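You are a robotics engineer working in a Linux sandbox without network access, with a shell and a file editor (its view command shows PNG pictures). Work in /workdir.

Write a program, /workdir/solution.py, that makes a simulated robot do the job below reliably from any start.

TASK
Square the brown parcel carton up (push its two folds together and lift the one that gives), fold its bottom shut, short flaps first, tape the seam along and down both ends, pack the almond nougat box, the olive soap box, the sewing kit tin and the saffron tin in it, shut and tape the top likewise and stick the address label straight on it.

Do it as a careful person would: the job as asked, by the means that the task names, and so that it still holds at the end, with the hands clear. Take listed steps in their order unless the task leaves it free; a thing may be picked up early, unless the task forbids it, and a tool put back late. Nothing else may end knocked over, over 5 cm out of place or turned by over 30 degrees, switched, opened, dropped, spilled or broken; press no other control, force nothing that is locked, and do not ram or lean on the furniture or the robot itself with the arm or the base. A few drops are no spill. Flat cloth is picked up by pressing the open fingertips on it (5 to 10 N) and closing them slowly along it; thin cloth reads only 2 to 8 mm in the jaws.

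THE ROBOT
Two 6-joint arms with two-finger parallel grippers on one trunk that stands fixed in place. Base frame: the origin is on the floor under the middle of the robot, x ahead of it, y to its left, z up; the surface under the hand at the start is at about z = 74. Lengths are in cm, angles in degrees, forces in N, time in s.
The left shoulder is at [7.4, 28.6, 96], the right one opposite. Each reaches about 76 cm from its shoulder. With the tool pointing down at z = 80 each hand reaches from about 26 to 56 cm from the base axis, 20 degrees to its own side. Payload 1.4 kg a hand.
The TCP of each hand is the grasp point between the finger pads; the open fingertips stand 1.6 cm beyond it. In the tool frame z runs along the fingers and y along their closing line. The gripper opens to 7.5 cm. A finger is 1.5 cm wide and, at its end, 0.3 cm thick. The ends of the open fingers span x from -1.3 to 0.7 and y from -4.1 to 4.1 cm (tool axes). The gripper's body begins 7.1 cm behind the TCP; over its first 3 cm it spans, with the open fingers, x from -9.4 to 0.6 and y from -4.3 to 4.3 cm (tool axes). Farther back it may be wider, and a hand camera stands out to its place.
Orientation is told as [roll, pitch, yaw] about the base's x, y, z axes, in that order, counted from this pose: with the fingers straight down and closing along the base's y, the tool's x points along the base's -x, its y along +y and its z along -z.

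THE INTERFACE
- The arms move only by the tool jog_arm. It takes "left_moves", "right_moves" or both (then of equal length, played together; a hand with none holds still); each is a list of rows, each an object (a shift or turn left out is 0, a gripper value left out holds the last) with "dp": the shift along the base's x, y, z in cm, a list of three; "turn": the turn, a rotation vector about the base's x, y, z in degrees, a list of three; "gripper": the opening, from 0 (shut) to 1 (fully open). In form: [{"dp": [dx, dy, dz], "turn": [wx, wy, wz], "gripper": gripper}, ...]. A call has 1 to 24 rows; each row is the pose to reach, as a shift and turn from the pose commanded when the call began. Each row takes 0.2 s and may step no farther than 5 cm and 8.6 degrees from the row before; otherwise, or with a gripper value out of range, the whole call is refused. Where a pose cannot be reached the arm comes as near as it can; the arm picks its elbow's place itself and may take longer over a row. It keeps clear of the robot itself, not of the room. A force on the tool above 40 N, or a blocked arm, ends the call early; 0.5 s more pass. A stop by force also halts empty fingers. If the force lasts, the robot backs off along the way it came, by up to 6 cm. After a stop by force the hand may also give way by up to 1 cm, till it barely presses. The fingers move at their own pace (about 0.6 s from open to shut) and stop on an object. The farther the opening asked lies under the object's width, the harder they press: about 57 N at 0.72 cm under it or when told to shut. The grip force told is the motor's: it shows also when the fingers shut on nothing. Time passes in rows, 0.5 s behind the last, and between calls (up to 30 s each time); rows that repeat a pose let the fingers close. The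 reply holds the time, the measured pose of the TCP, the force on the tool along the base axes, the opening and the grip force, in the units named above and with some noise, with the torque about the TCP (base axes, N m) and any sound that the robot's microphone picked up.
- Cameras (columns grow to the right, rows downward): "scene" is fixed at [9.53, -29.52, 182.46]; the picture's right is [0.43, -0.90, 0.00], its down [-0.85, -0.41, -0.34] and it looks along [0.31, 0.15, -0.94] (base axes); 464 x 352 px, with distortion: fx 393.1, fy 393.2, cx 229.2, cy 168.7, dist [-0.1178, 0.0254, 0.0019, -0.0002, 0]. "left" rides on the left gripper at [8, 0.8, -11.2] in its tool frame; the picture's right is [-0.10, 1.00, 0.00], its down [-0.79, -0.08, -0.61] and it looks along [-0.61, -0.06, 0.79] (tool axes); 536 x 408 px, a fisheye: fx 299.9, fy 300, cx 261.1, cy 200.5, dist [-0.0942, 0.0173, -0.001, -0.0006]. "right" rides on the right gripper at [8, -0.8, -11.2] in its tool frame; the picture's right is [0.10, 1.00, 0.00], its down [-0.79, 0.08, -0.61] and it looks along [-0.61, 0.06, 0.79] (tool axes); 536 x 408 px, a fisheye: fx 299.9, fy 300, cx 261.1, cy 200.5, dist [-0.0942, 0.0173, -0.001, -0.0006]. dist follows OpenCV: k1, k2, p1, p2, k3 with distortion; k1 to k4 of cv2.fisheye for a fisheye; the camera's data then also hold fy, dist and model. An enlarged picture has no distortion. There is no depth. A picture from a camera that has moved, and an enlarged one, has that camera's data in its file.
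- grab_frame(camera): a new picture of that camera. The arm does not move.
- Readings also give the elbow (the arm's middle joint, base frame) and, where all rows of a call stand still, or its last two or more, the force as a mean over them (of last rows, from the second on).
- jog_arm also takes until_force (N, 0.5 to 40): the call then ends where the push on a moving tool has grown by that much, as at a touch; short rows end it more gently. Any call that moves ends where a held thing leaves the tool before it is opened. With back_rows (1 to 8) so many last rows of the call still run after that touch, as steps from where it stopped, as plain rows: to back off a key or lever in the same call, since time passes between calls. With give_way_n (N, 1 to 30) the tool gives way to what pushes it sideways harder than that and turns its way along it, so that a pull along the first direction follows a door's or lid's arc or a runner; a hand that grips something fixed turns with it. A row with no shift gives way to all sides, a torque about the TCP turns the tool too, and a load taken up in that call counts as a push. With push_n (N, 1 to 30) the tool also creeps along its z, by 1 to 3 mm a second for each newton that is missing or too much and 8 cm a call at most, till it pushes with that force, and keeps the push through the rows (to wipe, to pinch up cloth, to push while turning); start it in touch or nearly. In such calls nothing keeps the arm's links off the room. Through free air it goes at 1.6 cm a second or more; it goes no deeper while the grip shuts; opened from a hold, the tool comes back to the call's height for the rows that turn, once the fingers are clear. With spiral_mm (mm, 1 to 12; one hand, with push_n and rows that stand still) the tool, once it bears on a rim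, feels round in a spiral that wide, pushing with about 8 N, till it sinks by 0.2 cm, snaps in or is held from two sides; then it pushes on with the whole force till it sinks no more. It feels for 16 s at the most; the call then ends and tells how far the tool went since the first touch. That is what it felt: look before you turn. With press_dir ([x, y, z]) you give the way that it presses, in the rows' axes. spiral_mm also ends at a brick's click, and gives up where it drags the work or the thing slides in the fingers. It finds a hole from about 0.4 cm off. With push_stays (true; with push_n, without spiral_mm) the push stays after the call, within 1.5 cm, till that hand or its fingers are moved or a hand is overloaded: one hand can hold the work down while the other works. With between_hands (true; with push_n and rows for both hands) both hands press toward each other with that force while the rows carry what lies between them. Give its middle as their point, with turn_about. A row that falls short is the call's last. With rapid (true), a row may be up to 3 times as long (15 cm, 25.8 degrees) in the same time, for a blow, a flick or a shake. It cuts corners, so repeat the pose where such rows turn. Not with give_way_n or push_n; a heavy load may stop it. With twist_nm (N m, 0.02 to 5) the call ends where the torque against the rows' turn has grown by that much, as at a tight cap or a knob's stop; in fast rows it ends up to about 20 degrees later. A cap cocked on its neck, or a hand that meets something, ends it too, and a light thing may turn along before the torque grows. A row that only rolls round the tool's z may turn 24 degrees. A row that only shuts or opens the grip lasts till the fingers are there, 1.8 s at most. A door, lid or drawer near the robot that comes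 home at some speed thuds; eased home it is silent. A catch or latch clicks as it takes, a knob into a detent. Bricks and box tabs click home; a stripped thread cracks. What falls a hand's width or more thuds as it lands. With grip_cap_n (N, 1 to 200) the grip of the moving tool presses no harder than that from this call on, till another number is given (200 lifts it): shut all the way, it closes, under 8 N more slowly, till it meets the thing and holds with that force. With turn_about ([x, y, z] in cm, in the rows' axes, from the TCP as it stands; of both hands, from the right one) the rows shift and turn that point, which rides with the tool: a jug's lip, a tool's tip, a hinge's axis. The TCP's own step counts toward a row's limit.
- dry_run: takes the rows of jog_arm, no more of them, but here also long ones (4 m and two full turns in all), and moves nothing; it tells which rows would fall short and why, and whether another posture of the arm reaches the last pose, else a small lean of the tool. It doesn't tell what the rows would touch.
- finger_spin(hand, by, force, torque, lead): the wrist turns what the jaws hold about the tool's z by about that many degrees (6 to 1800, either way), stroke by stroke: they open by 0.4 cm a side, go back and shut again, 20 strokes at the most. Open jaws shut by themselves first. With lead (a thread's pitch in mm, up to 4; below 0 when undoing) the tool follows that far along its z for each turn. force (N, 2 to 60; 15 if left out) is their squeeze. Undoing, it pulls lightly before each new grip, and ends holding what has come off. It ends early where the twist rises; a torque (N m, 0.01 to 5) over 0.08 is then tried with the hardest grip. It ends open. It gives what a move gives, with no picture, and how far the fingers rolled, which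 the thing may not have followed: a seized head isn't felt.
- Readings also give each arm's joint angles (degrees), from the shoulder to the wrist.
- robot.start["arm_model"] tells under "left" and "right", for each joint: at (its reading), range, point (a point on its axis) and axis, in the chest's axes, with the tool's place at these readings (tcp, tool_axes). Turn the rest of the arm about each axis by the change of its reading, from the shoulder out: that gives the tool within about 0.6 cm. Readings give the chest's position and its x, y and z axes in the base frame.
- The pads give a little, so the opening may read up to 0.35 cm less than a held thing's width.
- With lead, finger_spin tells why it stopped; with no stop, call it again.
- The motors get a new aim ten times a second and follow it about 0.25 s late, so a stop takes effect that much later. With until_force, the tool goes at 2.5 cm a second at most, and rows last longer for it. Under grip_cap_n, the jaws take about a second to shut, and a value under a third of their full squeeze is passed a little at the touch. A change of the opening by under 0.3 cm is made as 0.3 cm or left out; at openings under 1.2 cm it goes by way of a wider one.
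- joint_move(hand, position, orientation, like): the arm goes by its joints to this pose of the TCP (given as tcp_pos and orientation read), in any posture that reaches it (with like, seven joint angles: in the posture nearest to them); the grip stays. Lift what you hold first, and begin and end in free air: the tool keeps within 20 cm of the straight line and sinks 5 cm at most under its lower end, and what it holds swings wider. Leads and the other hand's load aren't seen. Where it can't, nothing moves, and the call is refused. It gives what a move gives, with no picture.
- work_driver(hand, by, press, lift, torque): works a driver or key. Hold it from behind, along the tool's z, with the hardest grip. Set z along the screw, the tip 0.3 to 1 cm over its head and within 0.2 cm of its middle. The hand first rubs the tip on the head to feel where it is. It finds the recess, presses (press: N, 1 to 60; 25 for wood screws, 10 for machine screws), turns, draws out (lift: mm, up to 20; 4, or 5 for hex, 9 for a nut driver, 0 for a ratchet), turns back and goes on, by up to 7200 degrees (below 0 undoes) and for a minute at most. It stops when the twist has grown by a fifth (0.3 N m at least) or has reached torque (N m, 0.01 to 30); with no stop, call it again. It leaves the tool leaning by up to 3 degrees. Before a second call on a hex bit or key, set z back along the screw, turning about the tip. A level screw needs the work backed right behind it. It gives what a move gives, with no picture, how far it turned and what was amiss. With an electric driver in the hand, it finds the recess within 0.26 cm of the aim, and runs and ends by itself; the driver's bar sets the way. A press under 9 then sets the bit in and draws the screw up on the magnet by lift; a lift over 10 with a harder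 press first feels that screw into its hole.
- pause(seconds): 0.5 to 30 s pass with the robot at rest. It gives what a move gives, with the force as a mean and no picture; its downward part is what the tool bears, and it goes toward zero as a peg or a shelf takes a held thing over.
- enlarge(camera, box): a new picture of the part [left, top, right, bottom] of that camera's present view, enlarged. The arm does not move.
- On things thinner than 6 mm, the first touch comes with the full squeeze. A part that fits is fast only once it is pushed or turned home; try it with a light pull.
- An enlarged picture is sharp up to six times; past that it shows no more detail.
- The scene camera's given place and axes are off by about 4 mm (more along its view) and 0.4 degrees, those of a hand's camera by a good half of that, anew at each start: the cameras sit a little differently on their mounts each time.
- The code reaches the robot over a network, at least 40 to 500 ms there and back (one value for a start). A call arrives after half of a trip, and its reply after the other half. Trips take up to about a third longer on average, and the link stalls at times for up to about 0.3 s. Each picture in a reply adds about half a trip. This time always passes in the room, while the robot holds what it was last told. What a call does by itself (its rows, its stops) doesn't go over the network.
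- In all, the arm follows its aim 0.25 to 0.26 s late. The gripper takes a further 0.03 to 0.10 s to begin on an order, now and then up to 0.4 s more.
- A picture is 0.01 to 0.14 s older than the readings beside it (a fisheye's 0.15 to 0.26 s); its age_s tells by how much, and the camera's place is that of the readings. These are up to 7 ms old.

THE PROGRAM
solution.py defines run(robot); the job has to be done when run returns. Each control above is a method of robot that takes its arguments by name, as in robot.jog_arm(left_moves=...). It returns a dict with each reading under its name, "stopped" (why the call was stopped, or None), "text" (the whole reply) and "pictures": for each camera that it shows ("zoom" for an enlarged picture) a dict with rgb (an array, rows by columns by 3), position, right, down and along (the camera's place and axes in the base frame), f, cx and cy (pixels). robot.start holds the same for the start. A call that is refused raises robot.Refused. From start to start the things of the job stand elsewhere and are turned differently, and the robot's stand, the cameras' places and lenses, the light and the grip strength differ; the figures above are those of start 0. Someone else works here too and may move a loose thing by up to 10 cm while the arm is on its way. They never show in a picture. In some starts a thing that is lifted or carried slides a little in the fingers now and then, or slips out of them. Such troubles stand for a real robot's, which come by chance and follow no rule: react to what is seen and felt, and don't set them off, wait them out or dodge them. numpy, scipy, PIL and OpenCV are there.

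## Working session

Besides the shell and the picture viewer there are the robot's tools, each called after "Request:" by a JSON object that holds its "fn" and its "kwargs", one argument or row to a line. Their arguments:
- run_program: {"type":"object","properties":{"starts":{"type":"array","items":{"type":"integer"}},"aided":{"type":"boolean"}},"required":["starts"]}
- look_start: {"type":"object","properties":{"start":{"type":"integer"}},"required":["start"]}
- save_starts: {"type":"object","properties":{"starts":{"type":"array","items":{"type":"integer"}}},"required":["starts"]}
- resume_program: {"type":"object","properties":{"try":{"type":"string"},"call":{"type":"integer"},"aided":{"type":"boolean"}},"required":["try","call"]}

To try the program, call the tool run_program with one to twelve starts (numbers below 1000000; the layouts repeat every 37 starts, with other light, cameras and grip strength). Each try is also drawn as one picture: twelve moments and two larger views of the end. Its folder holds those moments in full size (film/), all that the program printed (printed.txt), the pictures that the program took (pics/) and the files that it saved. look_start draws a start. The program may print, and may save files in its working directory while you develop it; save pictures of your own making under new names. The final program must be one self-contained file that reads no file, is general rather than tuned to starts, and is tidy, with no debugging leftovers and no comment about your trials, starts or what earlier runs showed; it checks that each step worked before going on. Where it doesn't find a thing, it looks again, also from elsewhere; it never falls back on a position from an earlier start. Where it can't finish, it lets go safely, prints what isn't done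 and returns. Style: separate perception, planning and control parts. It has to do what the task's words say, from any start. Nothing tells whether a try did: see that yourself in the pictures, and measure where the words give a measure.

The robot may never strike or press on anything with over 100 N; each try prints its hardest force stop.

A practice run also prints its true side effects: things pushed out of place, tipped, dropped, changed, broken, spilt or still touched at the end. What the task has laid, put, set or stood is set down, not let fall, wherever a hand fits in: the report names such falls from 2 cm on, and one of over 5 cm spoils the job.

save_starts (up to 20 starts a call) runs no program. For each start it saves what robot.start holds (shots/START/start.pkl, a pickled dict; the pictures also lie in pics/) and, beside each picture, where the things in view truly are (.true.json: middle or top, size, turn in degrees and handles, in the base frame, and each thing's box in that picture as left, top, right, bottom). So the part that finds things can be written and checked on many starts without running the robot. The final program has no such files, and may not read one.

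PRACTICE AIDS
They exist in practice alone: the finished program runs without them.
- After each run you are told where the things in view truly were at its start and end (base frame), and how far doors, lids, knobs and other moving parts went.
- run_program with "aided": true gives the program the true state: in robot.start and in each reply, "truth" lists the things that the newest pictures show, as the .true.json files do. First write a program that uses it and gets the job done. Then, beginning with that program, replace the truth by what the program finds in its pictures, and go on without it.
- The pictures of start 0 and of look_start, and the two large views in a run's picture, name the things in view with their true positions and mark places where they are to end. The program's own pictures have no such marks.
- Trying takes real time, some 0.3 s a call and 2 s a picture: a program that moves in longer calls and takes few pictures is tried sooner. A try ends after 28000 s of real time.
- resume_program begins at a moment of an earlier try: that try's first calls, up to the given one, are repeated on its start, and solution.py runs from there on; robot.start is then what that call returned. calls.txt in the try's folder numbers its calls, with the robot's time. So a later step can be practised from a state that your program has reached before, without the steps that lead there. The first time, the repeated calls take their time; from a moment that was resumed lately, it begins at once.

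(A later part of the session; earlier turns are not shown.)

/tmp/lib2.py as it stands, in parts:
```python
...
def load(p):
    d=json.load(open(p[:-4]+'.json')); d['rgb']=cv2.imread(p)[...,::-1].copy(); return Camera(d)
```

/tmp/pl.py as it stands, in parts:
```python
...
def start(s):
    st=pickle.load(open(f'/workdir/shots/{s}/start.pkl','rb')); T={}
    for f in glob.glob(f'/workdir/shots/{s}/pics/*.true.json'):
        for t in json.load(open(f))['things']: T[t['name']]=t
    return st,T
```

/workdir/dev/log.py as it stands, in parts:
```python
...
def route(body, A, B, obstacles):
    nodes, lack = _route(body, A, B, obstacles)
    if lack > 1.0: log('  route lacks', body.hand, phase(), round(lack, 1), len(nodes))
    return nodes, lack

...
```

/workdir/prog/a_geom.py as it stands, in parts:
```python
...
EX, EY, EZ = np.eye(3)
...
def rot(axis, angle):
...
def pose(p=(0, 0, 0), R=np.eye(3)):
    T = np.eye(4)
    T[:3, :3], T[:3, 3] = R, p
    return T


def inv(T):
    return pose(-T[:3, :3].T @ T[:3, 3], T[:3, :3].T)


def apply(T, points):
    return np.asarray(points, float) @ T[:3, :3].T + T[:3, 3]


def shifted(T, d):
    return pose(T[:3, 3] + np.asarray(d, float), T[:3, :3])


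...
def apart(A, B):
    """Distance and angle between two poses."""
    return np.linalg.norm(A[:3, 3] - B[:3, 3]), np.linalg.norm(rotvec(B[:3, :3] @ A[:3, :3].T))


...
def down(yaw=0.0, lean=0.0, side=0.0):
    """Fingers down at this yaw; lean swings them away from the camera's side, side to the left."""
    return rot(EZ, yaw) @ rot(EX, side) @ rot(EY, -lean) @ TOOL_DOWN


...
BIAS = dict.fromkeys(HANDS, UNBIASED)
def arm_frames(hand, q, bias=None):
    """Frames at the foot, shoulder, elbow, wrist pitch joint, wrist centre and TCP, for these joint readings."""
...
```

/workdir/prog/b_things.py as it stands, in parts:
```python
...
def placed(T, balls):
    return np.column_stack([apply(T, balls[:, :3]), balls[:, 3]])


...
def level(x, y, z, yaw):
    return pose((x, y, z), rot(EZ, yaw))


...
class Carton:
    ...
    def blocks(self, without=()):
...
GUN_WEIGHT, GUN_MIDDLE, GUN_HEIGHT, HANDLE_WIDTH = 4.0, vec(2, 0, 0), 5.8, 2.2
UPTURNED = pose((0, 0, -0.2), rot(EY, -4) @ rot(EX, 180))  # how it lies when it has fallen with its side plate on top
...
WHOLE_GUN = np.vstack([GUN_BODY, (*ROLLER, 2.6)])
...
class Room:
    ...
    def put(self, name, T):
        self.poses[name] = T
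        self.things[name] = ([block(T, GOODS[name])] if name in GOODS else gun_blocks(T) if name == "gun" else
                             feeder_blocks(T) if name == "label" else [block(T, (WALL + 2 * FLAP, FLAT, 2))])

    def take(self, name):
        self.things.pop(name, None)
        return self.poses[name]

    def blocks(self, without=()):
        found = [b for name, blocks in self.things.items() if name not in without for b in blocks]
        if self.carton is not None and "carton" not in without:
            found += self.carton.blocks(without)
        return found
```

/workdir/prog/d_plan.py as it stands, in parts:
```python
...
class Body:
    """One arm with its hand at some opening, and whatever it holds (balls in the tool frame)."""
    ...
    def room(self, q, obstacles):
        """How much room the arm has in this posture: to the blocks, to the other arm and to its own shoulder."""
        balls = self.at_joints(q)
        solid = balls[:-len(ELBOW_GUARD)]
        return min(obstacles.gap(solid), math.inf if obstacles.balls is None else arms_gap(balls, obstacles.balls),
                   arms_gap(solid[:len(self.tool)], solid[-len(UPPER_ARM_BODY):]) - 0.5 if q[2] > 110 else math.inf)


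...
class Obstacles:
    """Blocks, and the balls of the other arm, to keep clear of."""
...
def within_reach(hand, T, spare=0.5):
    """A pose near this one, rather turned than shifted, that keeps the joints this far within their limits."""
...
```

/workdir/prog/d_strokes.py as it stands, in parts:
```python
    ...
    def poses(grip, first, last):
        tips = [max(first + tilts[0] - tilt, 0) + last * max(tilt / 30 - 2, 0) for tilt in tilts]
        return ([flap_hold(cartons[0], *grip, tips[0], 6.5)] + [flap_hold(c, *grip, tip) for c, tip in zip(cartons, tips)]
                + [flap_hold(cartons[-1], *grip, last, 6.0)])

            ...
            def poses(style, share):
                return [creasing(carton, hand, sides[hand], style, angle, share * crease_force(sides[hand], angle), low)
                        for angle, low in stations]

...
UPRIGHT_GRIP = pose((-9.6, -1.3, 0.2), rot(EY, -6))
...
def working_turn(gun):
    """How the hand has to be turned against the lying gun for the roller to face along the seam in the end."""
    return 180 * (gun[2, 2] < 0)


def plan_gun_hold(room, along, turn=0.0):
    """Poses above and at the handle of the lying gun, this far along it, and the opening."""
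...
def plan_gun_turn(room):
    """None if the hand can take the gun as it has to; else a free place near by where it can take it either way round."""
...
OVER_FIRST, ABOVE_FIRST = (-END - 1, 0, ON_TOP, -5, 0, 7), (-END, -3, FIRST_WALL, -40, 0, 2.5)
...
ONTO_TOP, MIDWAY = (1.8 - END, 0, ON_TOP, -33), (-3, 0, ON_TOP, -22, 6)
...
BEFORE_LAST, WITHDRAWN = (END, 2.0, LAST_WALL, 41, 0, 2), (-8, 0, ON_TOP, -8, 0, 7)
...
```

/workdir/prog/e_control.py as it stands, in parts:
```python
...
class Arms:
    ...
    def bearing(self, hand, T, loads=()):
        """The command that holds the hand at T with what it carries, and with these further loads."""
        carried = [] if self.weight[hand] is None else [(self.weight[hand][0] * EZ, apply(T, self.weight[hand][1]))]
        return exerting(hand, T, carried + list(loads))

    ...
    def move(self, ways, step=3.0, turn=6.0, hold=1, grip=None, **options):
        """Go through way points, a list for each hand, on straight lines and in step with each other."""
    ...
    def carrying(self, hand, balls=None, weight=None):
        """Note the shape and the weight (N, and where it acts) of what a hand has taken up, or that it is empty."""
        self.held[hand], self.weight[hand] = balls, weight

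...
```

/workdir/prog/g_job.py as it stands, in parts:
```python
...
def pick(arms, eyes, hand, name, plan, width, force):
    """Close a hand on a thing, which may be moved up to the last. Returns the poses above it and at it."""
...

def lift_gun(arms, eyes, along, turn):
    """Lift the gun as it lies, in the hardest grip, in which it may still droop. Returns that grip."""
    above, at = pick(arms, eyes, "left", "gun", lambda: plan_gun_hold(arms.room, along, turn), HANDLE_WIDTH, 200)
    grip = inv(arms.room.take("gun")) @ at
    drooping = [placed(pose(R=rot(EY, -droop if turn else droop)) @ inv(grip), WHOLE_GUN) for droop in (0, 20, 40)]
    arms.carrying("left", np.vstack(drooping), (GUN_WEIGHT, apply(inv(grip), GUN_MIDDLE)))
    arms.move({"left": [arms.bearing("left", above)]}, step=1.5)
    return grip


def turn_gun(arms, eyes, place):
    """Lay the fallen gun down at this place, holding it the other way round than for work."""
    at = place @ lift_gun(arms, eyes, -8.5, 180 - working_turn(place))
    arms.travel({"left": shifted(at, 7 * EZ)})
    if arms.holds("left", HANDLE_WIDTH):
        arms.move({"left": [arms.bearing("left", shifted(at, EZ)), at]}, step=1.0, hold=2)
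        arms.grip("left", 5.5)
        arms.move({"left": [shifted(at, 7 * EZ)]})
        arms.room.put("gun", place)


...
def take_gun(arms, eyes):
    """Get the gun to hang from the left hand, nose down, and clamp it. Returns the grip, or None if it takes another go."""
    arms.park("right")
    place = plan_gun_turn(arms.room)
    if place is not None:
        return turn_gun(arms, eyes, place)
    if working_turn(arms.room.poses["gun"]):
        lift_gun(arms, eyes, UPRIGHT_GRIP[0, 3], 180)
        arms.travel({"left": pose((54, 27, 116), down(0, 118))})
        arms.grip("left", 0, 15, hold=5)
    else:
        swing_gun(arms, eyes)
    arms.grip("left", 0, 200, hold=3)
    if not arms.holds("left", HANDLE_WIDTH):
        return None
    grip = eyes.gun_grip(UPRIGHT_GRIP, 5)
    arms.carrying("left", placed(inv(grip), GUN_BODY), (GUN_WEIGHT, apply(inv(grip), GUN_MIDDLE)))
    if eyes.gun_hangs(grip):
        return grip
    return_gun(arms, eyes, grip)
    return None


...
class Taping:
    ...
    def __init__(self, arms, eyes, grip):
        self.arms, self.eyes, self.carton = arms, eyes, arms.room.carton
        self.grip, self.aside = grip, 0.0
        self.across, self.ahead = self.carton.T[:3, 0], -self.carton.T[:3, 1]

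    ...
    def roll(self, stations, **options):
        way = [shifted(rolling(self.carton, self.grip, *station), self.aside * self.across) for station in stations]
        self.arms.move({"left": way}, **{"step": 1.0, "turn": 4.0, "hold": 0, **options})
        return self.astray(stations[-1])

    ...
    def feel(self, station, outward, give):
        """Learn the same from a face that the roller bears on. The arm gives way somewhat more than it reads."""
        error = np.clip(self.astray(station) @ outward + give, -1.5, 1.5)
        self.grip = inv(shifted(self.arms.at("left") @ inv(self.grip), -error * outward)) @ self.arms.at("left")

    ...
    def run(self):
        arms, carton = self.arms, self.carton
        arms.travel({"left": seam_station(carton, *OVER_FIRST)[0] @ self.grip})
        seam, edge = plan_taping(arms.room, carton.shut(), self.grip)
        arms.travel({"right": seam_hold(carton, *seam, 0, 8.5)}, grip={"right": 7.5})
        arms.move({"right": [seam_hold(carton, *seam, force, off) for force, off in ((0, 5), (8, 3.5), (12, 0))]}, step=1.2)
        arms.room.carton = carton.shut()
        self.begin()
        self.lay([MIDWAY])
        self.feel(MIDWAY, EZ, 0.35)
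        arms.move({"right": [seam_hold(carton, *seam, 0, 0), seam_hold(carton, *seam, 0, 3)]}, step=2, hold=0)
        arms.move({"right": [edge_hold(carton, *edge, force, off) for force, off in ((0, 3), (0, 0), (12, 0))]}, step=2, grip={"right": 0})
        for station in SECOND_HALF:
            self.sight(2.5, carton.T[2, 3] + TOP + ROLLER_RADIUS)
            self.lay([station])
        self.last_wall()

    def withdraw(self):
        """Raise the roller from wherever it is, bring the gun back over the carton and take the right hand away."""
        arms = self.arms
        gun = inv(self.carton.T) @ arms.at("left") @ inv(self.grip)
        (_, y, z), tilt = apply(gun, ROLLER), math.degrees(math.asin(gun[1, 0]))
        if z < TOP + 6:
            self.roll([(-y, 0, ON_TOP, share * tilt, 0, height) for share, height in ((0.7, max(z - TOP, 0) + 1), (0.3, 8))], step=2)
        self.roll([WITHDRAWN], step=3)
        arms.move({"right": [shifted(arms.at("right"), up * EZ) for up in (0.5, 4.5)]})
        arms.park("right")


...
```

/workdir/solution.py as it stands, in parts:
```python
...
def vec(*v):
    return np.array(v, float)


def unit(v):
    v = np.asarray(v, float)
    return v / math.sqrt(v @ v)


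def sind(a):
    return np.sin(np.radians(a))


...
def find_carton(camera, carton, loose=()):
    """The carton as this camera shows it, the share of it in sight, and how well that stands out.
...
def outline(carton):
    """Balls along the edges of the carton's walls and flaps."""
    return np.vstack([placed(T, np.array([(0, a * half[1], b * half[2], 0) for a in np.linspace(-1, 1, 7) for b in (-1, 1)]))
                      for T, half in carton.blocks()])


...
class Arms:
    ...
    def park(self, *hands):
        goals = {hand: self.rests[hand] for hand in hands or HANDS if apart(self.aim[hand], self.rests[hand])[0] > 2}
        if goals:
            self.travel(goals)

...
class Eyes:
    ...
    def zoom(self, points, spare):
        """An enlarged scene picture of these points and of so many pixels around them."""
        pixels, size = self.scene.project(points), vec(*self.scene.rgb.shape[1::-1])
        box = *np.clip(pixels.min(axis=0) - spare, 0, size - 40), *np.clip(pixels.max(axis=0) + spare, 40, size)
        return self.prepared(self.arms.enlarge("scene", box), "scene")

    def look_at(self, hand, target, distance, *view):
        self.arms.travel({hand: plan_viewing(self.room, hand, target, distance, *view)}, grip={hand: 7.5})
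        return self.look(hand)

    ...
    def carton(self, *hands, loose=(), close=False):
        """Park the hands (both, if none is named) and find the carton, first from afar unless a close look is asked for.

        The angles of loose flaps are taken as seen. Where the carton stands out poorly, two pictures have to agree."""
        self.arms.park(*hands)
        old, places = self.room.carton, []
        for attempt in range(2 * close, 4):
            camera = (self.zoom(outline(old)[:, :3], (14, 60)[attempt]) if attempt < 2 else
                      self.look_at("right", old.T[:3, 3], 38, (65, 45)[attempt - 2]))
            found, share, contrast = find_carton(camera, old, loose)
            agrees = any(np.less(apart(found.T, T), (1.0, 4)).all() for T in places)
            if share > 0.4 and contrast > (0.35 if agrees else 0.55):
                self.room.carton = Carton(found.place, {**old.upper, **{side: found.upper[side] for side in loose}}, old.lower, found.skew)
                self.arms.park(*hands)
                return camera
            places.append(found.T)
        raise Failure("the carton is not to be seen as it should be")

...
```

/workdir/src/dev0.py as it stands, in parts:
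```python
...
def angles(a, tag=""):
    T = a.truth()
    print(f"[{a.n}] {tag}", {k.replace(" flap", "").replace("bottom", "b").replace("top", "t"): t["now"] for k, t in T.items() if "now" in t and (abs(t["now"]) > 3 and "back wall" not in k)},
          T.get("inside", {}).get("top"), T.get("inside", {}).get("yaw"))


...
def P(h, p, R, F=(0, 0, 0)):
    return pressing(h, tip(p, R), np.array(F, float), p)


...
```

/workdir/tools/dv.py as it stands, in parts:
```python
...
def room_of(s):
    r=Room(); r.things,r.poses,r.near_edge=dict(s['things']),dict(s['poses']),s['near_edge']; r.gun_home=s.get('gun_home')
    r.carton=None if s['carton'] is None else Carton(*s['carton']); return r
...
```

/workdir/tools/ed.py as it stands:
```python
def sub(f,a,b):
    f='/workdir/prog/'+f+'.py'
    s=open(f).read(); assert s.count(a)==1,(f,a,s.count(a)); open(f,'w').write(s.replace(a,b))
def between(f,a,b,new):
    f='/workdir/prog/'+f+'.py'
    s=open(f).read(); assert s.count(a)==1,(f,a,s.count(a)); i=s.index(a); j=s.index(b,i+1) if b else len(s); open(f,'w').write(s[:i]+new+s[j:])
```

```bash
cd /workdir; export OMP_NUM_THREADS=1 OPENBLAS_NUM_THREADS=1; cat > /tmp/e.py <<'E'
exec(open('/workdir/tools/ed.py').read())
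between('g_job','''def lift_gun(''','''def turn_gun(''','''def lift_gun(arms, eyes, along, turn, height, droops):
    """Lift the gun as it lies, in the hardest grip, and allow for its drooping by these angles. Returns the grip."""
    at = pick(arms, eyes, "left", "gun", lambda: plan_gun_hold(arms.room, along, turn), HANDLE_WIDTH, 200)[1]
    grip = inv(arms.room.take("gun")) @ at
    arms.carrying("left", np.vstack([placed(pose(R=rot(EY, -droop)) @ inv(grip), WHOLE_GUN) for droop in droops]),
                  (GUN_WEIGHT, apply(inv(grip), GUN_MIDDLE)))
    arms.move({"left": [arms.bearing("left", within_reach("left", shifted(at, up * EZ), 4)) for up in (5, height)]}, step=1.5)
    return grip


''')
sub('g_job','lift_gun(arms, eyes, -8.5, 180 - working_turn(place))','lift_gun(arms, eyes, -8.5, 180 - working_turn(place), 7, [0])')
sub('g_job','lift_gun(arms, eyes, UPRIGHT_GRIP[0, 3], 180)','lift_gun(arms, eyes, UPRIGHT_GRIP[0, 3], 180, 30, [0, 20, 40])')
sub('g_job','''        self.grip, self.aside = grip, 0.0
''','''        self.grip, self.aside, self.stuck = grip, 0.0, False
''')
sub('g_job','''        self.feel(MIDWAY, EZ, 0.35)
        arms.move''','''        self.feel(MIDWAY, EZ, 0.35)
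        self.stuck = True
        arms.move''')
sub('g_job','''        self.roll([WITHDRAWN], step=3)
        arms.move({"right": [shifted(arms.at("right"), up * EZ) for up in (0.5, 4.5)]})
''','''        self.roll([WITHDRAWN if self.stuck else OVER_FIRST], step=3)
        arms.move({"right": [shifted(arms.at("right"), up * EZ) for up in (0.5, 4.5 if self.stuck else 9)]})
        if not self.stuck:
            arms.room.carton = self.carton
''')
E
python3 /tmp/e.py; cat > /tmp/a.py <<'E'
exec(open('/workdir/tools/dv.py').read())
for run,g in (('149_start28',(46.1,29.7,-33)),('149_start3',(51.9,38.6,-24)),('145_start31',(34,13.4,-172)),('149_start28',(46,27,20)),('149_start2',(48,30,0)),('149_start5',(44,30,10)),('149_start14',(50,30,-10)),('149_start21',(50,30,-10)),('149_start19',(50,30,-10))):
    S=pickle.load(open(f'/workdir/runs/{run}/snaps.pkl','rb'))[3]; BIAS.update(S['bias']); room=room_of(S['room'])
    room.put('gun',level(*g[:2],76.9,g[2])@UPTURNED); P=plan_gun_turn(room)
    def go(along,turn,h,dr,goal):
        above,at,_=plan_gun_hold(room,along,turn); grip=inv(room.poses['gun'])@at
        D=[placed(pose(R=rot(EY,-d))@inv(grip),WHOLE_GUN) for d in dr]; above=within_reach('left',shifted(at,h*EZ),4)
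        b=Body('left',2.2,np.vstack(D)); low=[round(placed(above,d)[:,2].min()) for d in D]; O=Obstacles(room.blocks(('gun',)))
        nodes,lack=route(b,above,goal(grip),O); print(run,low,np.round(apart(above,shifted(at,h*EZ))),round(b.room(nodes[0],O),1),'route',round(lack,1),[np.round(arm_frames('left',q)[-1][:3,3]).tolist() for q in nodes])
    if P is not None: go(-8.5,0,7,[0],lambda grip:shifted(P@grip,7*EZ)); room.put('gun',P)
    go(-9.6,180,30,[0,20,40],lambda grip:pose((54,27,116),down(0,118)))
E
python3 /tmp/a.py
```

```text
149_start28 [83] [0. 0.] 3.9 route 0.1 [[40.0, 36.0, 83.0], [38.0, 37.0, 83.0]]
149_start28 [105, 101, 95] [ 0. 14.] 4.5 route 0.0 [[38.0, 38.0, 106.0], [54.0, 27.0, 138.0], [54.0, 27.0, 116.0]]
149_start3 [83] [0. 0.] 1.2 route 0.0 [[45.0, 44.0, 83.0], [44.0, 42.0, 83.0]]
149_start3 [105, 101, 97] [ 0. 28.] 5.3 route 0.0 [[44.0, 43.0, 106.0], [41.0, 42.0, 123.0], [54.0, 27.0, 116.0]]
145_start31 [97, 91, 86] [ 0. 32.] 1.6 route 0.0 [[44.0, 13.0, 106.0], [38.0, 26.0, 112.0], [54.0, 27.0, 116.0]]
149_start28 [83] [0. 0.] 0.7 route 0.0 [[37.0, 26.0, 83.0], [33.0, 22.0, 83.0]]
149_start28 [105, 100, 93] [ 0. 13.] 6.3 route 0.0 [[32.0, 21.0, 106.0], [54.0, 27.0, 116.0]]
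149_start2 [83] [0. 0.] 5.9 route 0.0 [[40.0, 32.0, 83.0], [37.0, 42.0, 83.0]]
149_start2 [105, 101, 95] [ 0. 16.] 5.9 route 0.0 [[36.0, 43.0, 106.0], [54.0, 27.0, 138.0], [54.0, 27.0, 116.0]]
149_start5 [83] [0. 0.] 2.6 route 0.0 [[35.0, 30.0, 83.0], [39.0, 39.0, 83.0]]
149_start5 [105, 101, 94] [ 0. 11.] 5.9 route 0.0 [[39.0, 40.0, 106.0], [54.0, 27.0, 138.0], [54.0, 27.0, 116.0]]
149_start14 [83] [0. 0.] 5.3 route 0.0 [[42.0, 33.0, 83.0], [37.0, 39.0, 83.0]]
149_start14 [106, 101, 94] [0. 9.] 5.3 route 0.0 [[37.0, 40.0, 106.0], [54.0, 27.0, 138.0], [54.0, 27.0, 116.0]]
149_start21 [83] [0. 0.] 1.6 route 0.0 [[42.0, 33.0, 83.0], [42.0, 33.0, 89.0], [58.0, 36.0, 89.0], [58.0, 36.0, 83.0]]
149_start21 [102, 97, 93] [ 0. 28.] 4.9 route 0.0 [[58.0, 37.0, 106.0], [54.0, 27.0, 116.0]]
149_start19 [83] [0. 0.] 6.0 route 0.0 [[42.0, 33.0, 83.0], [39.0, 40.0, 83.0]]
149_start19 [105, 101, 95] [ 0. 13.] 6.0 route 0.0 [[38.0, 41.0, 106.0], [54.0, 27.0, 138.0], [54.0, 27.0, 116.0]]
```

```bash
cd /workdir; export OMP_NUM_THREADS=1 OPENBLAS_NUM_THREADS=1; for d in runs/1[34][0-9]_start*; do s=${d##*start}; r=$(basename $d); r=${r%%_*}; l=$(tail -1 $d/log.txt 2>/dev/null | cut -c1-12); n=$(grep -c "^==" $d/log.txt 2>/dev/null); echo "$((s%37)) $r:$s:$n:${l// /_}"; done | sort -n -s -k1,1 | awk '{a[$1]=a[$1]" "$2} END {for (k=0;k<37;k++) print k, a[k]}' | sed 's/==_done_\[[0-9]*/ok/g; s/FAILED_[0-9]*_*F*/F/g' | cut -c1-150; sed -n '/^def plan_viewing/,/^def /p' prog/d_strokes.py; grep -n "carton" runs/149_start20/log.txt | cut -c1-150 | head -24
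```

```text
0  130:0:13:ok 137:0::
1  142:1:13:ok
2  132:2:13:ok 133:2:11: 136:39:5:ok 149:2:13:ok
3  149:3:4:F
4  130:4:2: 131:4:2: 132:4:7: 133:41:2: 134:41:4:F 135:41:0:__SHORT_81_t 136:41:2:Fa 138:41:2:F 139:41:1:Fa 140:41:1:Fa 141:41:1:Fa 143:41:4:F 147:4:1
5  149:5:13:ok
6  148:6:13:ok
7  130:7:4: 131:7:4:ok 132:7:6: 133:44:13:ok 134:44:13:ok 135:44:0:right_224 136:44:5:ok 149:7:5:F
8  130:8:3: 131:8:4:ok 142:8:13:ok
9  130:9:3: 131:9:4:ok 132:9:10: 133:9:13:ok 135:9:0:right_257 147:9:13:ok
10  133:47:11: 136:47:4:F 138:47:11:F 144:47:13:ok
11  143:11:13:ok
12  144:49:3:F 145:49:13:ok
13  148:13:5:F
14  149:14:13:ok
15  136:52:1:Fa 138:52:11:F 142:52:13:ok
16  132:16:13:ok 133:53:6: 148:16:13:ok
17  131:17:3: 132:17:5: 133:54:4: 134:54:8:F 135:54:0:__SHORT_142_ 136:54:4:F 138:54:13:ok 149:17:13:ok
18  149:18:13:ok
19  149:19:13:ok
20  148:20:3:F 149:20:11:F
21  149:21:13:ok
22  130:22:5: 131:22:3: 132:22:6: 133:22:6: 136:59:3:Fa 138:59:3:F 144:59:11:F 145:59:13:ok 146:59:2:ok
23  148:23:13:ok
24 
25 
26  148:26:13:ok
27  148:27:13:ok
28  149:28:4:F
29  143:29:13:ok 144:66:13:ok
30 
31  131:31:4:ok 132:31:5: 133:31:4: 145:31:4:F 147:31:10:F 148:68:10:F 149:68:13:ok
32  148:32:13:ok
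33  133:33:5: 148:33:13:ok
34  148:34:13:ok
35  132:35:11: 133:35:13:ok 134:35:11:F 136:35:5:ok 138:35:13:ok
36  132:36:4: 133:36:4: 143:36:13:ok
def plan_viewing(room, hand, target, distance, pitch=65, bearing=None):
    """A pose for looking at the target that the arm can take, from as near this pitch and bearing as may be."""
    obstacles = Obstacles(room.blocks())
    bearing = yaw_of(target - ARM_FOOT[hand]) if bearing is None else bearing
    options = [(abs(turn) / 60 + abs(steeper) / 30 + abs(pan) / 50, (bearing + turn, pitch + steeper, pan))
               for turn in (0, -15, 15, -30, 30, -45, 45) for steeper in (0, -10, 10, -20, -30) for pan in (0, -20, 20, -40, 40)]
    return viewing(target, distance, *best_of(Body(hand, 7.5), options, lambda view: [(viewing(target, distance, *view), obstacles)], 2.5)[0])


def plan_inspection(room, hand, balls, count=7):
15:== 1 square the carton up [62] t129
17:  [79] carton square_up [42.0, 2.3, 2.0, 0.0] moved [0.0, 2.5, 2.0] err [-0.7, -0.3, 1.4] corner 94/93.6 tilt 0 dz -0.0 {'left': 0, 'far': 0, 'righ
19:  [91] carton fold_bottom [44.5, 8.1, -46.4, 90.0] moved [2.5, 3.1, -0.5] err [1.8, 2.3, 0.4] corner 92/89.2 tilt 90 dz -0.0 {'near': 0, 'left': 0,
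20:  [100] carton fold_bottom [38.6, 1.7, -44.8, 90.0] moved [-2.2, -1.8, 1.0] err [-0.4, -0.5, 3.7] corner 88/85.4 tilt 90 dz -0.0 {'near': 0, 'left'
21:  [109] carton fold_bottom [43.3, 6.5, -47.1, 90.0] moved [-0.2, -0.0, -0.5] err [-0.6, -0.4, 2.0] corner 81/84.5 tilt 90 dz -0.1 {'near': 0, 'left
22:  [118] carton fold_bottom [43.3, 6.2, -47.9, 90.0] moved [0.0, -0.2, -0.8] err [-0.0, 0.0, 4.2] corner 80/82.2 tilt 90 dz -0.0 {'near': 0, 'left':
23:  [127] carton fold_bottom [42.3, 6.2, -51.1, 90.0] moved [-1.0, 0.0, -3.2] err [-0.9, -0.3, 3.3] corner 86/83.0 tilt 90 dz -0.1 {'near': -2, 'righ
24:  [138] carton fold_bottom [41.2, 5.5, -50.1, 90.0] moved [-1.2, -0.8, 1.0] err [-1.3, -0.8, 1.0] corner 93/87.7 tilt 90 dz -0.1 {'near': -2, 'left
26:  [147] carton fold_bottom [41.3, 6.2, -49.1, 90.0] moved [0.1, 0.8, 1.0] err [-0.9, -0.5, 1.4] corner 96/87.8 tilt 90 dz -0.1 {'near': -1, 'left':
27:  [156] carton fold_bottom [41.6, 6.9, -49.3, 90.0] moved [0.3, 0.7, -0.2] err [-0.5, -0.1, 0.8] corner 88/88.5 tilt 90 dz -0.1 {'near': 24, 'left'
28:  [162] carton fold_long_flaps [41.1, 7.0, -49.9, 90.0] moved [-0.5, 0.1, -0.6] err [-0.7, -0.3, 0.6] corner 83/87.7 tilt 90 dz -0.1 {'near': 53, '
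42:  [217] carton taped [41.9, 7.6, -48.4, 90.0] moved [0.8, 0.5, 1.5] err [0.1, 0.2, 2.1] corner 88/87.7 tilt 90 dz -0.1 {'near': 90, 'left': 90, 'ri
46:== 4 turn the carton over [224] t654
47:  [232] carton turn_over [45.2, 6.9, -24.4, 0.0] moved [-0.7, -0.7, -0.2] err [-1.1, -0.5, -0.7] corner 90/87.7 tilt 0 dz -0.0 {'far': 1, 'left': 0
49:  [244] carton turn_over [41.2, 8.0, -43.0, 90.0] moved [0.2, 1.0, 0.0] err [-0.1, 0.3, -1.2] corner 90/87.7 tilt 90 dz -0.3 {'near': 1, 'left': 0,
67:  [297] carton fold_top [41.2, 8.0, -43.0, 90.0] moved [-0.0, 0.0, 0.0] err [0.0, 0.3, -1.0] corner 90/87.7 tilt 90 dz -0.4 {'near': 0, 'left': 0, 
68:  [306] carton fold_top [40.4, 6.8, -44.2, 90.0] moved [-0.8, -1.2, -1.2] err [-1.1, -0.7, -0.6] corner 90/87.7 tilt 90 dz -0.4 {'near': 0, 'left':
69:  [315] carton fold_top [40.6, 7.3, -45.7, 90.0] moved [0.2, 0.5, -1.5] err [0.1, 0.2, -0.1] corner 90/87.8 tilt 90 dz -0.4 {'near': 0, 'left': 21,
70:  [331] carton fold_top [40.9, 7.3, -45.1, 90.0] moved [0.2, 0.0, 0.6] err [0.3, 0.2, 0.5] corner 90/87.8 tilt 90 dz -0.2 {'left': 108, 'near': 0, 
71:  [341] carton fold_top [39.3, 5.4, -45.6, 90.0] moved [-1.6, -1.9, -0.5] err [-1.7, -1.4, -0.6] corner 90/87.8 tilt 90 dz -0.2 {'left': 103, 'far'
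73:  [353] carton fold_top [39.4, 5.6, -43.8, 90.0] moved [0.1, 0.2, 1.8] err [-1.6, -1.3, -0.8] corner 90/87.8 tilt 90 dz -0.3 {'near': 14, 'left': 8
74:  [359] carton fold_long_flaps [39.3, 5.4, -43.8, 90.0] moved [-0.1, -0.2, 0.0] err [-1.8, -1.5, -0.8] corner 90/87.8 tilt 90 dz -0.3 {'near': 53, 
100:  [446] carton taped [42.5, 9.3, -39.3, 90.0] moved [3.2, 3.9, 4.5] err [1.9, 3.0, 1.1] corner 90/87.8 tilt 90 dz -0.3 {'near': 53, 'left': 89, 'f
102:  [449] carton taped [40.6, 6.3, -40.8, 90.0] moved [-1.9, -3.0, -1.5] err [-0.1, -0.0, -0.4] corner 90/87.8 tilt 90 dz -0.3 {'near': 53, 'left': 
```

```bash
cd /workdir; export OMP_NUM_THREADS=1 OPENBLAS_NUM_THREADS=1; cat > /tmp/e.py <<'E'
exec(open('/workdir/tools/ed.py').read())
between('f_eyes','''        """Park the hands (both, if none''','''            found, share, contrast = find_carton(camera, old, loose)''','''        """Park the hands (both, if none is named) and find the carton: first from afar, unless a close look is asked for
        or the scene camera stands too low to tell distances.

        The angles of loose flaps are taken as seen. Where the carton stands out poorly, two pictures have to agree."""
        self.arms.park(*hands)
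        old, places = self.room.carton, []
        low = unit(self.scene.T[:3, 3] - old.T[:3, 3])[2] < sind(26)
        for attempt in (2, 3) if close else (2, 3, 0, 1) if low else (0, 1, 2, 3):
            camera = (self.zoom(outline(old)[:, :3], (14, 60)[attempt]) if attempt < 2 else
                      self.look_at("right", old.T[:3, 3], 38, (65, 45)[attempt - 2]))
''')
sub('f_eyes','''                self.arms.park(*hands)
                return camera''','''                self.arms.park("right")
                return camera''')
E
python3 /tmp/e.py; python3 - <<'E'
exec(open('/workdir/tools/lib.py').read())
el={}
for d in sorted(glob.glob('/workdir/shots/*/start.pkl')):
    s=int(d.split('/')[-2]); p=vec(*pickle.load(open(d,'rb'))['pictures']['scene']['position']); el[s]=round(math.degrees(math.asin(unit(p-(42,2,85))[2])))
print(sorted((v,k) for k,v in el.items())[:12])
E
grep -n "eyes.carton(" prog/g_job.py | grep -v "carton()"; echo "LETGO=True" | ./build.sh dev/log.py; python3 - <<'E'
import subprocess
print(subprocess.run('python3 -m pyflakes /workdir/solution.py | head',shell=True,capture_output=True,text=True))
E
```

```text
[(20, 20), (21, 107), (31, 93), (32, 56), (35, 9), (35, 59), (37, 51), (43, 41), (50, 33), (50, 47), (58, 22), (58, 52)]
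274:        eyes.carton(hand)
318:        eyes.carton("right")
CompletedProcess(args='python3 -m pyflakes /workdir/solution.py | head', returncode=0, stdout='', stderr='
python3.13: No module named pyflakes\n')
```

Request:
{"fn": "run_program", "kwargs": {
  "starts": [0,24,25,30,13,7,3,28,20,41,71,10],
  "aided": true
}}

```text
start 0: the program ran to its end; ended at 1323 s after 451 calls; force stops 0; side effects: none; picture: runs/153_start0/film.png
truly, at the start (base frame, cm): almond nougat box middle [30.5, -40.1, 75.3], turned 96.0 degrees; brown parcel carton inside top [31.8, 2.1, 82.8], turned -75.0 degrees; olive soap box middle [43.8, -31.6, 75.7], turned -84.0 degrees; sewing kit tin middle [55.1, -31.7, 75.2], turned -89.0 degrees; saffron tin middle [59.0, -43.3, 75.2], turned 84.0 degrees; address label middle [46.9, 41.8, 81.5], turned -83.0 degrees; brown parcel carton left bottom flap middle [26.6, 4.4, 74.9], turned to 0.0 degrees (shut 90.0, open 0.0); brown parcel carton front bottom flap middle [27.1, 0.9, 74.2], turned to 0.0 degrees (shut 90.0, open 0.0); brown parcel carton left wall middle [35.2, 6.7, 74.9], turned to 2.0 degrees (shut 90.0, open 0.0); brown parcel carton left top flap middle [43.9, 9.0, 74.9], turned to 0.0 degrees (shut 90.0, open 0.0); softener insert middle [37.5, -53.6, 75.9], turned -87.0 degrees; brown parcel carton back bottom flap middle [31.4, -15.5, 75.2], turned to 0.0 degrees (shut 90.0, open 0.0); brown parcel carton front top flap middle [45.2, 5.7, 74.2], turned to 0.0 degrees (shut 90.0, open 0.0); brown parcel carton back wall middle [40.5, -13.1, 75.2], turned to 178.0 degrees (shut 90.0, open 0.0); drawer front panel middle [33.3, -70.0, 77.6], turned -90.0 degrees; brown parcel carton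 right bottom flap middle [32.7, -18.8, 74.5], turned to -0.0 degrees (shut 90.0, open 0.0)
truly, at the end (base frame, cm): brown parcel carton middle [49.9, 3.6, 79.2], turned -87.0 degrees; address label middle [36.0, 2.8, 84.5], turned -177.0 degrees; brown parcel carton left top flap middle [41.0, 10.9, 83.9], turned to 89.9 degrees (shut 90.0, open 0.0); brown parcel carton left wall middle [40.6, 15.2, 79.2], turned to 88.4 degrees (shut 90.0, open 0.0); softener insert middle [37.5, -53.6, 75.9], turned -87.0 degrees; brown parcel carton back top flap middle [36.9, 2.6, 84.3], turned to 90.1 degrees (shut 90.0, open 0.0); drawer front panel middle [33.3, -70.0, 77.6], turned -90.0 degrees; red tape gun middle [44.4, 26.7, 76.9], turned 3.0 degrees; brown parcel carton back wall middle [32.6, 2.4, 79.2], turned to 91.6 degrees (shut 90.0, open 0.0); brown parcel carton front top flap middle [45.6, 3.4, 84.3], turned to 90.1 degrees (shut 90.0, open 0.0); label feeder middle [49.5, 42.1, 77.7], turned -83.0 degrees; liquid detergent gate middle [50.0, -54.0, 76.8], turned -85.0 degrees
truly, parts that move: brown parcel carton left bottom flap turns from 90 (shut) to 0 (open) degrees: 0 at the start, -0.2 to 145.7 on the way, 89.7 at the end; brown parcel carton front bottom flap turns from 90 (shut) to 0 (open) degrees: 0 at the start, -1.4 to 90.4 on the way, 90 at the end; brown parcel carton left wall turns from 90 (shut) to 0 (open) degrees: 2 at the start, 2 to 135 on the way, 88.4 at the end; brown parcel carton left top flap turns from 90 (shut) to 0 (open) degrees: 0 at the start, -0.1 to 116.3 on the way, 89.9 at the end; brown parcel carton back bottom flap turns from 90 (shut) to 0 (open) degrees: 0 at the start, -3.1 to 90.5 on the way, 90 at the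 end; brown parcel carton front top flap turns from 90 (shut) to 0 (open) degrees: 0 at the start, -6 to 90.3 on the way, 90.1 at the end; brown parcel carton back wall turns from 90 (shut) to 0 (open) degrees: 178 at the start, 45 to 178 on the way, 91.6 at the end; brown parcel carton right bottom flap turns from 90 (shut) to 0 (open) degrees: -0 at the start, -1 to 165.9 on the way, 89.7 at the end

start 24: the program ran to its end; ended at 1293 s after 448 calls; force stops 0; side effects: none; picture: runs/153_start24/film.png
truly, at the start (base frame, cm): almond nougat box middle [35.7, -37.5, 75.3], turned -15.0 degrees; brown parcel carton inside top [27.9, 9.3, 82.8], turned -88.0 degrees; olive soap box middle [26.5, -25.8, 75.7], turned -91.0 degrees; sewing kit tin middle [49.8, -22.2, 75.2], turned -78.0 degrees; saffron tin middle [49.6, -37.9, 75.2], turned 85.0 degrees; address label middle [50.1, 46.4, 81.5], turned -82.0 degrees; brown parcel carton left bottom flap middle [23.3, 12.7, 74.9], turned to 0.0 degrees (shut 90.0, open 0.0); brown parcel carton front bottom flap middle [23.0, 9.2, 74.2], turned to 0.0 degrees (shut 90.0, open 0.0); brown parcel carton back wall middle [32.9, -7.5, 75.2], turned to 178.0 degrees (shut 90.0, open 0.0); brown parcel carton left wall middle [32.3, 13.0, 74.9], turned to 2.0 degrees (shut 90.0, open 0.0); brown parcel carton back bottom flap middle [23.5, -7.8, 75.2], turned to 0.0 degrees (shut 90.0, open 0.0); brown parcel carton back top flap middle [42.3, -7.2, 75.2], turned to 0.0 degrees (shut 90.0, open 0.0); brown parcel carton left top flap middle [41.3, 13.2, 74.9], turned to 0.0 degrees (shut 90.0, open 0.0); brown parcel carton front top flap middle [41.8, 9.7, 74.2], turned to 0.0 degrees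 (shut 90.0, open 0.0); red tape gun middle [46.4, 30.9, 76.9], turned -1.0 degrees; softener insert middle [32.5, -48.6, 75.9], turned -87.0 degrees
truly, at the end (base frame, cm): brown parcel carton middle [49.0, 6.0, 79.2], turned -89.0 degrees; address label middle [36.3, 5.8, 84.5], turned -180.0 degrees; brown parcel carton left top flap middle [40.3, 13.6, 83.9], turned to 89.9 degrees (shut 90.0, open 0.0); drawer front panel middle [28.3, -65.0, 77.6], turned -90.0 degrees; softener insert middle [32.5, -48.6, 75.9], turned -87.0 degrees; brown parcel carton left wall middle [40.2, 18.0, 79.2], turned to 89.0 degrees (shut 90.0, open 0.0); brown parcel carton back top flap middle [36.0, 5.6, 84.3], turned to 90.2 degrees (shut 90.0, open 0.0); brown parcel carton back wall middle [31.7, 5.5, 79.2], turned to 91.0 degrees (shut 90.0, open 0.0); brown parcel carton front top flap middle [44.7, 6.0, 84.3], turned to 90.2 degrees (shut 90.0, open 0.0); liquid detergent gate middle [45.0, -49.0, 76.8], turned -85.0 degrees; red tape gun middle [45.5, 31.2, 76.9], turned -1.0 degrees; brown parcel carton right top flap middle [40.4, -2.2, 83.1], turned to 100.5 degrees (shut 90.0, open 0.0); soap drawer body middle [44.6, -65.0, 76.4], turned -90.0 degrees
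truly, parts that move: brown parcel carton left bottom flap turns from 90 (shut) to 0 (open) degrees: 0 at the start, -0.3 to 144 on the way, 89.7 at the end; brown parcel carton front bottom flap turns from 90 (shut) to 0 (open) degrees: 0 at the start, -1.5 to 90.4 on the way, 90 at the end; brown parcel carton back wall turns from 90 (shut) to 0 (open) degrees: 178 at the start, 45 to 178 on the way, 91 at the end; brown parcel carton left wall turns from 90 (shut) to 0 (open) degrees: 2 at the start, 2 to 135 on the way, 89 at the end; brown parcel carton back bottom flap turns from 90 (shut) to 0 (open) degrees: 0 at the start, -3.9 to 90.6 on the way, 90 at the end; brown parcel carton back top flap turns from 90 (shut) to 0 (open) degrees: 0 at the start, -1.2 to 90.3 on the way, 90.2 at the end; brown parcel carton left top flap turns from 90 (shut) to 0 (open) degrees: 0 at the start, 0 to 112 on the way, 89.9 at the end; brown parcel carton front top flap turns from 90 (shut) to 0 (open) degrees: 0 at the start, -2.5 to 90.3 on the way, 90.2 at the end

start 25: the program ran to its end; ended at 1423 s after 469 calls; force stops 0; side effects: none; picture: runs/153_start25/film.png
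truly, at the start (base frame, cm): almond nougat box middle [54.5, -29.9, 75.3], turned -53.0 degrees; brown parcel carton inside top [28.3, -0.3, 82.8], turned -86.0 degrees; olive soap box middle [36.2, -36.9, 75.7], turned 11.0 degrees; sewing kit tin middle [56.4, -43.0, 75.2], turned -67.0 degrees; saffron tin middle [27.4, -35.0, 75.2], turned -95.0 degrees; address label middle [39.7, 41.5, 81.5], turned -69.0 degrees; brown parcel carton left bottom flap middle [23.6, 2.9, 74.9], turned to 0.0 degrees (shut 90.0, open 0.0); brown parcel carton left wall middle [32.5, 3.5, 74.9], turned to 2.0 degrees (shut 90.0, open 0.0); brown parcel carton front bottom flap middle [23.4, -0.6, 74.2], turned to 0.0 degrees (shut 90.0, open 0.0); brown parcel carton left top flap middle [41.5, 4.2, 74.9], turned to 0.0 degrees (shut 90.0, open 0.0); brown parcel carton front top flap middle [42.1, 0.7, 74.2], turned to 0.0 degrees (shut 90.0, open 0.0); brown parcel carton back bottom flap middle [24.6, -17.6, 75.2], turned to 0.0 degrees (shut 90.0, open 0.0); brown parcel carton back wall middle [34.0, -16.9, 75.2], turned to 178.0 degrees (shut 90.0, open 0.0); brown parcel carton back top flap middle [43.4, -16.2, 75.2], turned to 0.0 degrees (shut 90.0, open 0.0); red tape gun middle [43.4, 26.1, 76.9], turned -3.0 degrees; softener insert middle [37.5, -53.6, 75.9], turned -87.0 degrees
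truly, at the end (base frame, cm): brown parcel carton middle [49.7, 4.6, 79.2], turned -87.0 degrees; address label middle [36.4, 3.4, 84.5], turned -177.0 degrees; brown parcel carton left top flap middle [40.7, 11.7, 83.9], turned to 89.9 degrees (shut 90.0, open 0.0); brown parcel carton left wall middle [40.3, 16.1, 79.2], turned to 88.6 degrees (shut 90.0, open 0.0); softener insert middle [37.5, -53.6, 75.9], turned -87.0 degrees; brown parcel carton back top flap middle [36.7, 3.4, 84.3], turned to 90.2 degrees (shut 90.0, open 0.0); red tape gun middle [43.2, 26.1, 76.9], turned -3.0 degrees; label feeder middle [42.1, 42.4, 77.7], turned -69.0 degrees; drawer front panel middle [33.3, -70.0, 77.6], turned -90.0 degrees; brown parcel carton back wall middle [32.4, 3.2, 79.2], turned to 91.4 degrees (shut 90.0, open 0.0); brown parcel carton front top flap middle [45.4, 4.3, 84.3], turned to 90.2 degrees (shut 90.0, open 0.0); liquid detergent gate middle [50.0, -54.0, 76.8], turned -85.0 degrees; brown parcel carton back bottom flap middle [36.7, 3.4, 74.2], turned to 90.0 degrees (shut 90.0, open 0.0); brown parcel carton right top flap middle [41.4, -4.1, 83.1], turned to 101.2 degrees (shut 90.0, open 0.0)
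truly, parts that move: brown parcel carton left bottom flap turns from 90 (shut) to 0 (open) degrees: 0 at the start, 0 to 153.2 on the way, 89.7 at the end; brown parcel carton left wall turns from 90 (shut) to 0 (open) degrees: 2 at the start, 2 to 135 on the way, 88.6 at the end; brown parcel carton front bottom flap turns from 90 (shut) to 0 (open) degrees: 0 at the start, -1.5 to 90.4 on the way, 90 at the end; brown parcel carton left top flap turns from 90 (shut) to 0 (open) degrees: 0 at the start, -0.1 to 111.9 on the way, 89.9 at the end; brown parcel carton front top flap turns from 90 (shut) to 0 (open) degrees: 0 at the start, -2.9 to 90.3 on the way, 90.2 at the end; brown parcel carton back bottom flap turns from 90 (shut) to 0 (open) degrees: 0 at the start, -3.1 to 90.5 on the way, 90 at the end; brown parcel carton back wall turns from 90 (shut) to 0 (open) degrees: 178 at the start, 45 to 178 on the way, 91.4 at the end; brown parcel carton back top flap turns from 90 (shut) to 0 (open) degrees: 0 at the start, -0.8 to 90.3 on the way, 90.2 at the end

start 30: the program ran to its end; ended at 1572 s after 541 calls; force stops 0; side effects: none; picture: runs/153_start30/film.png
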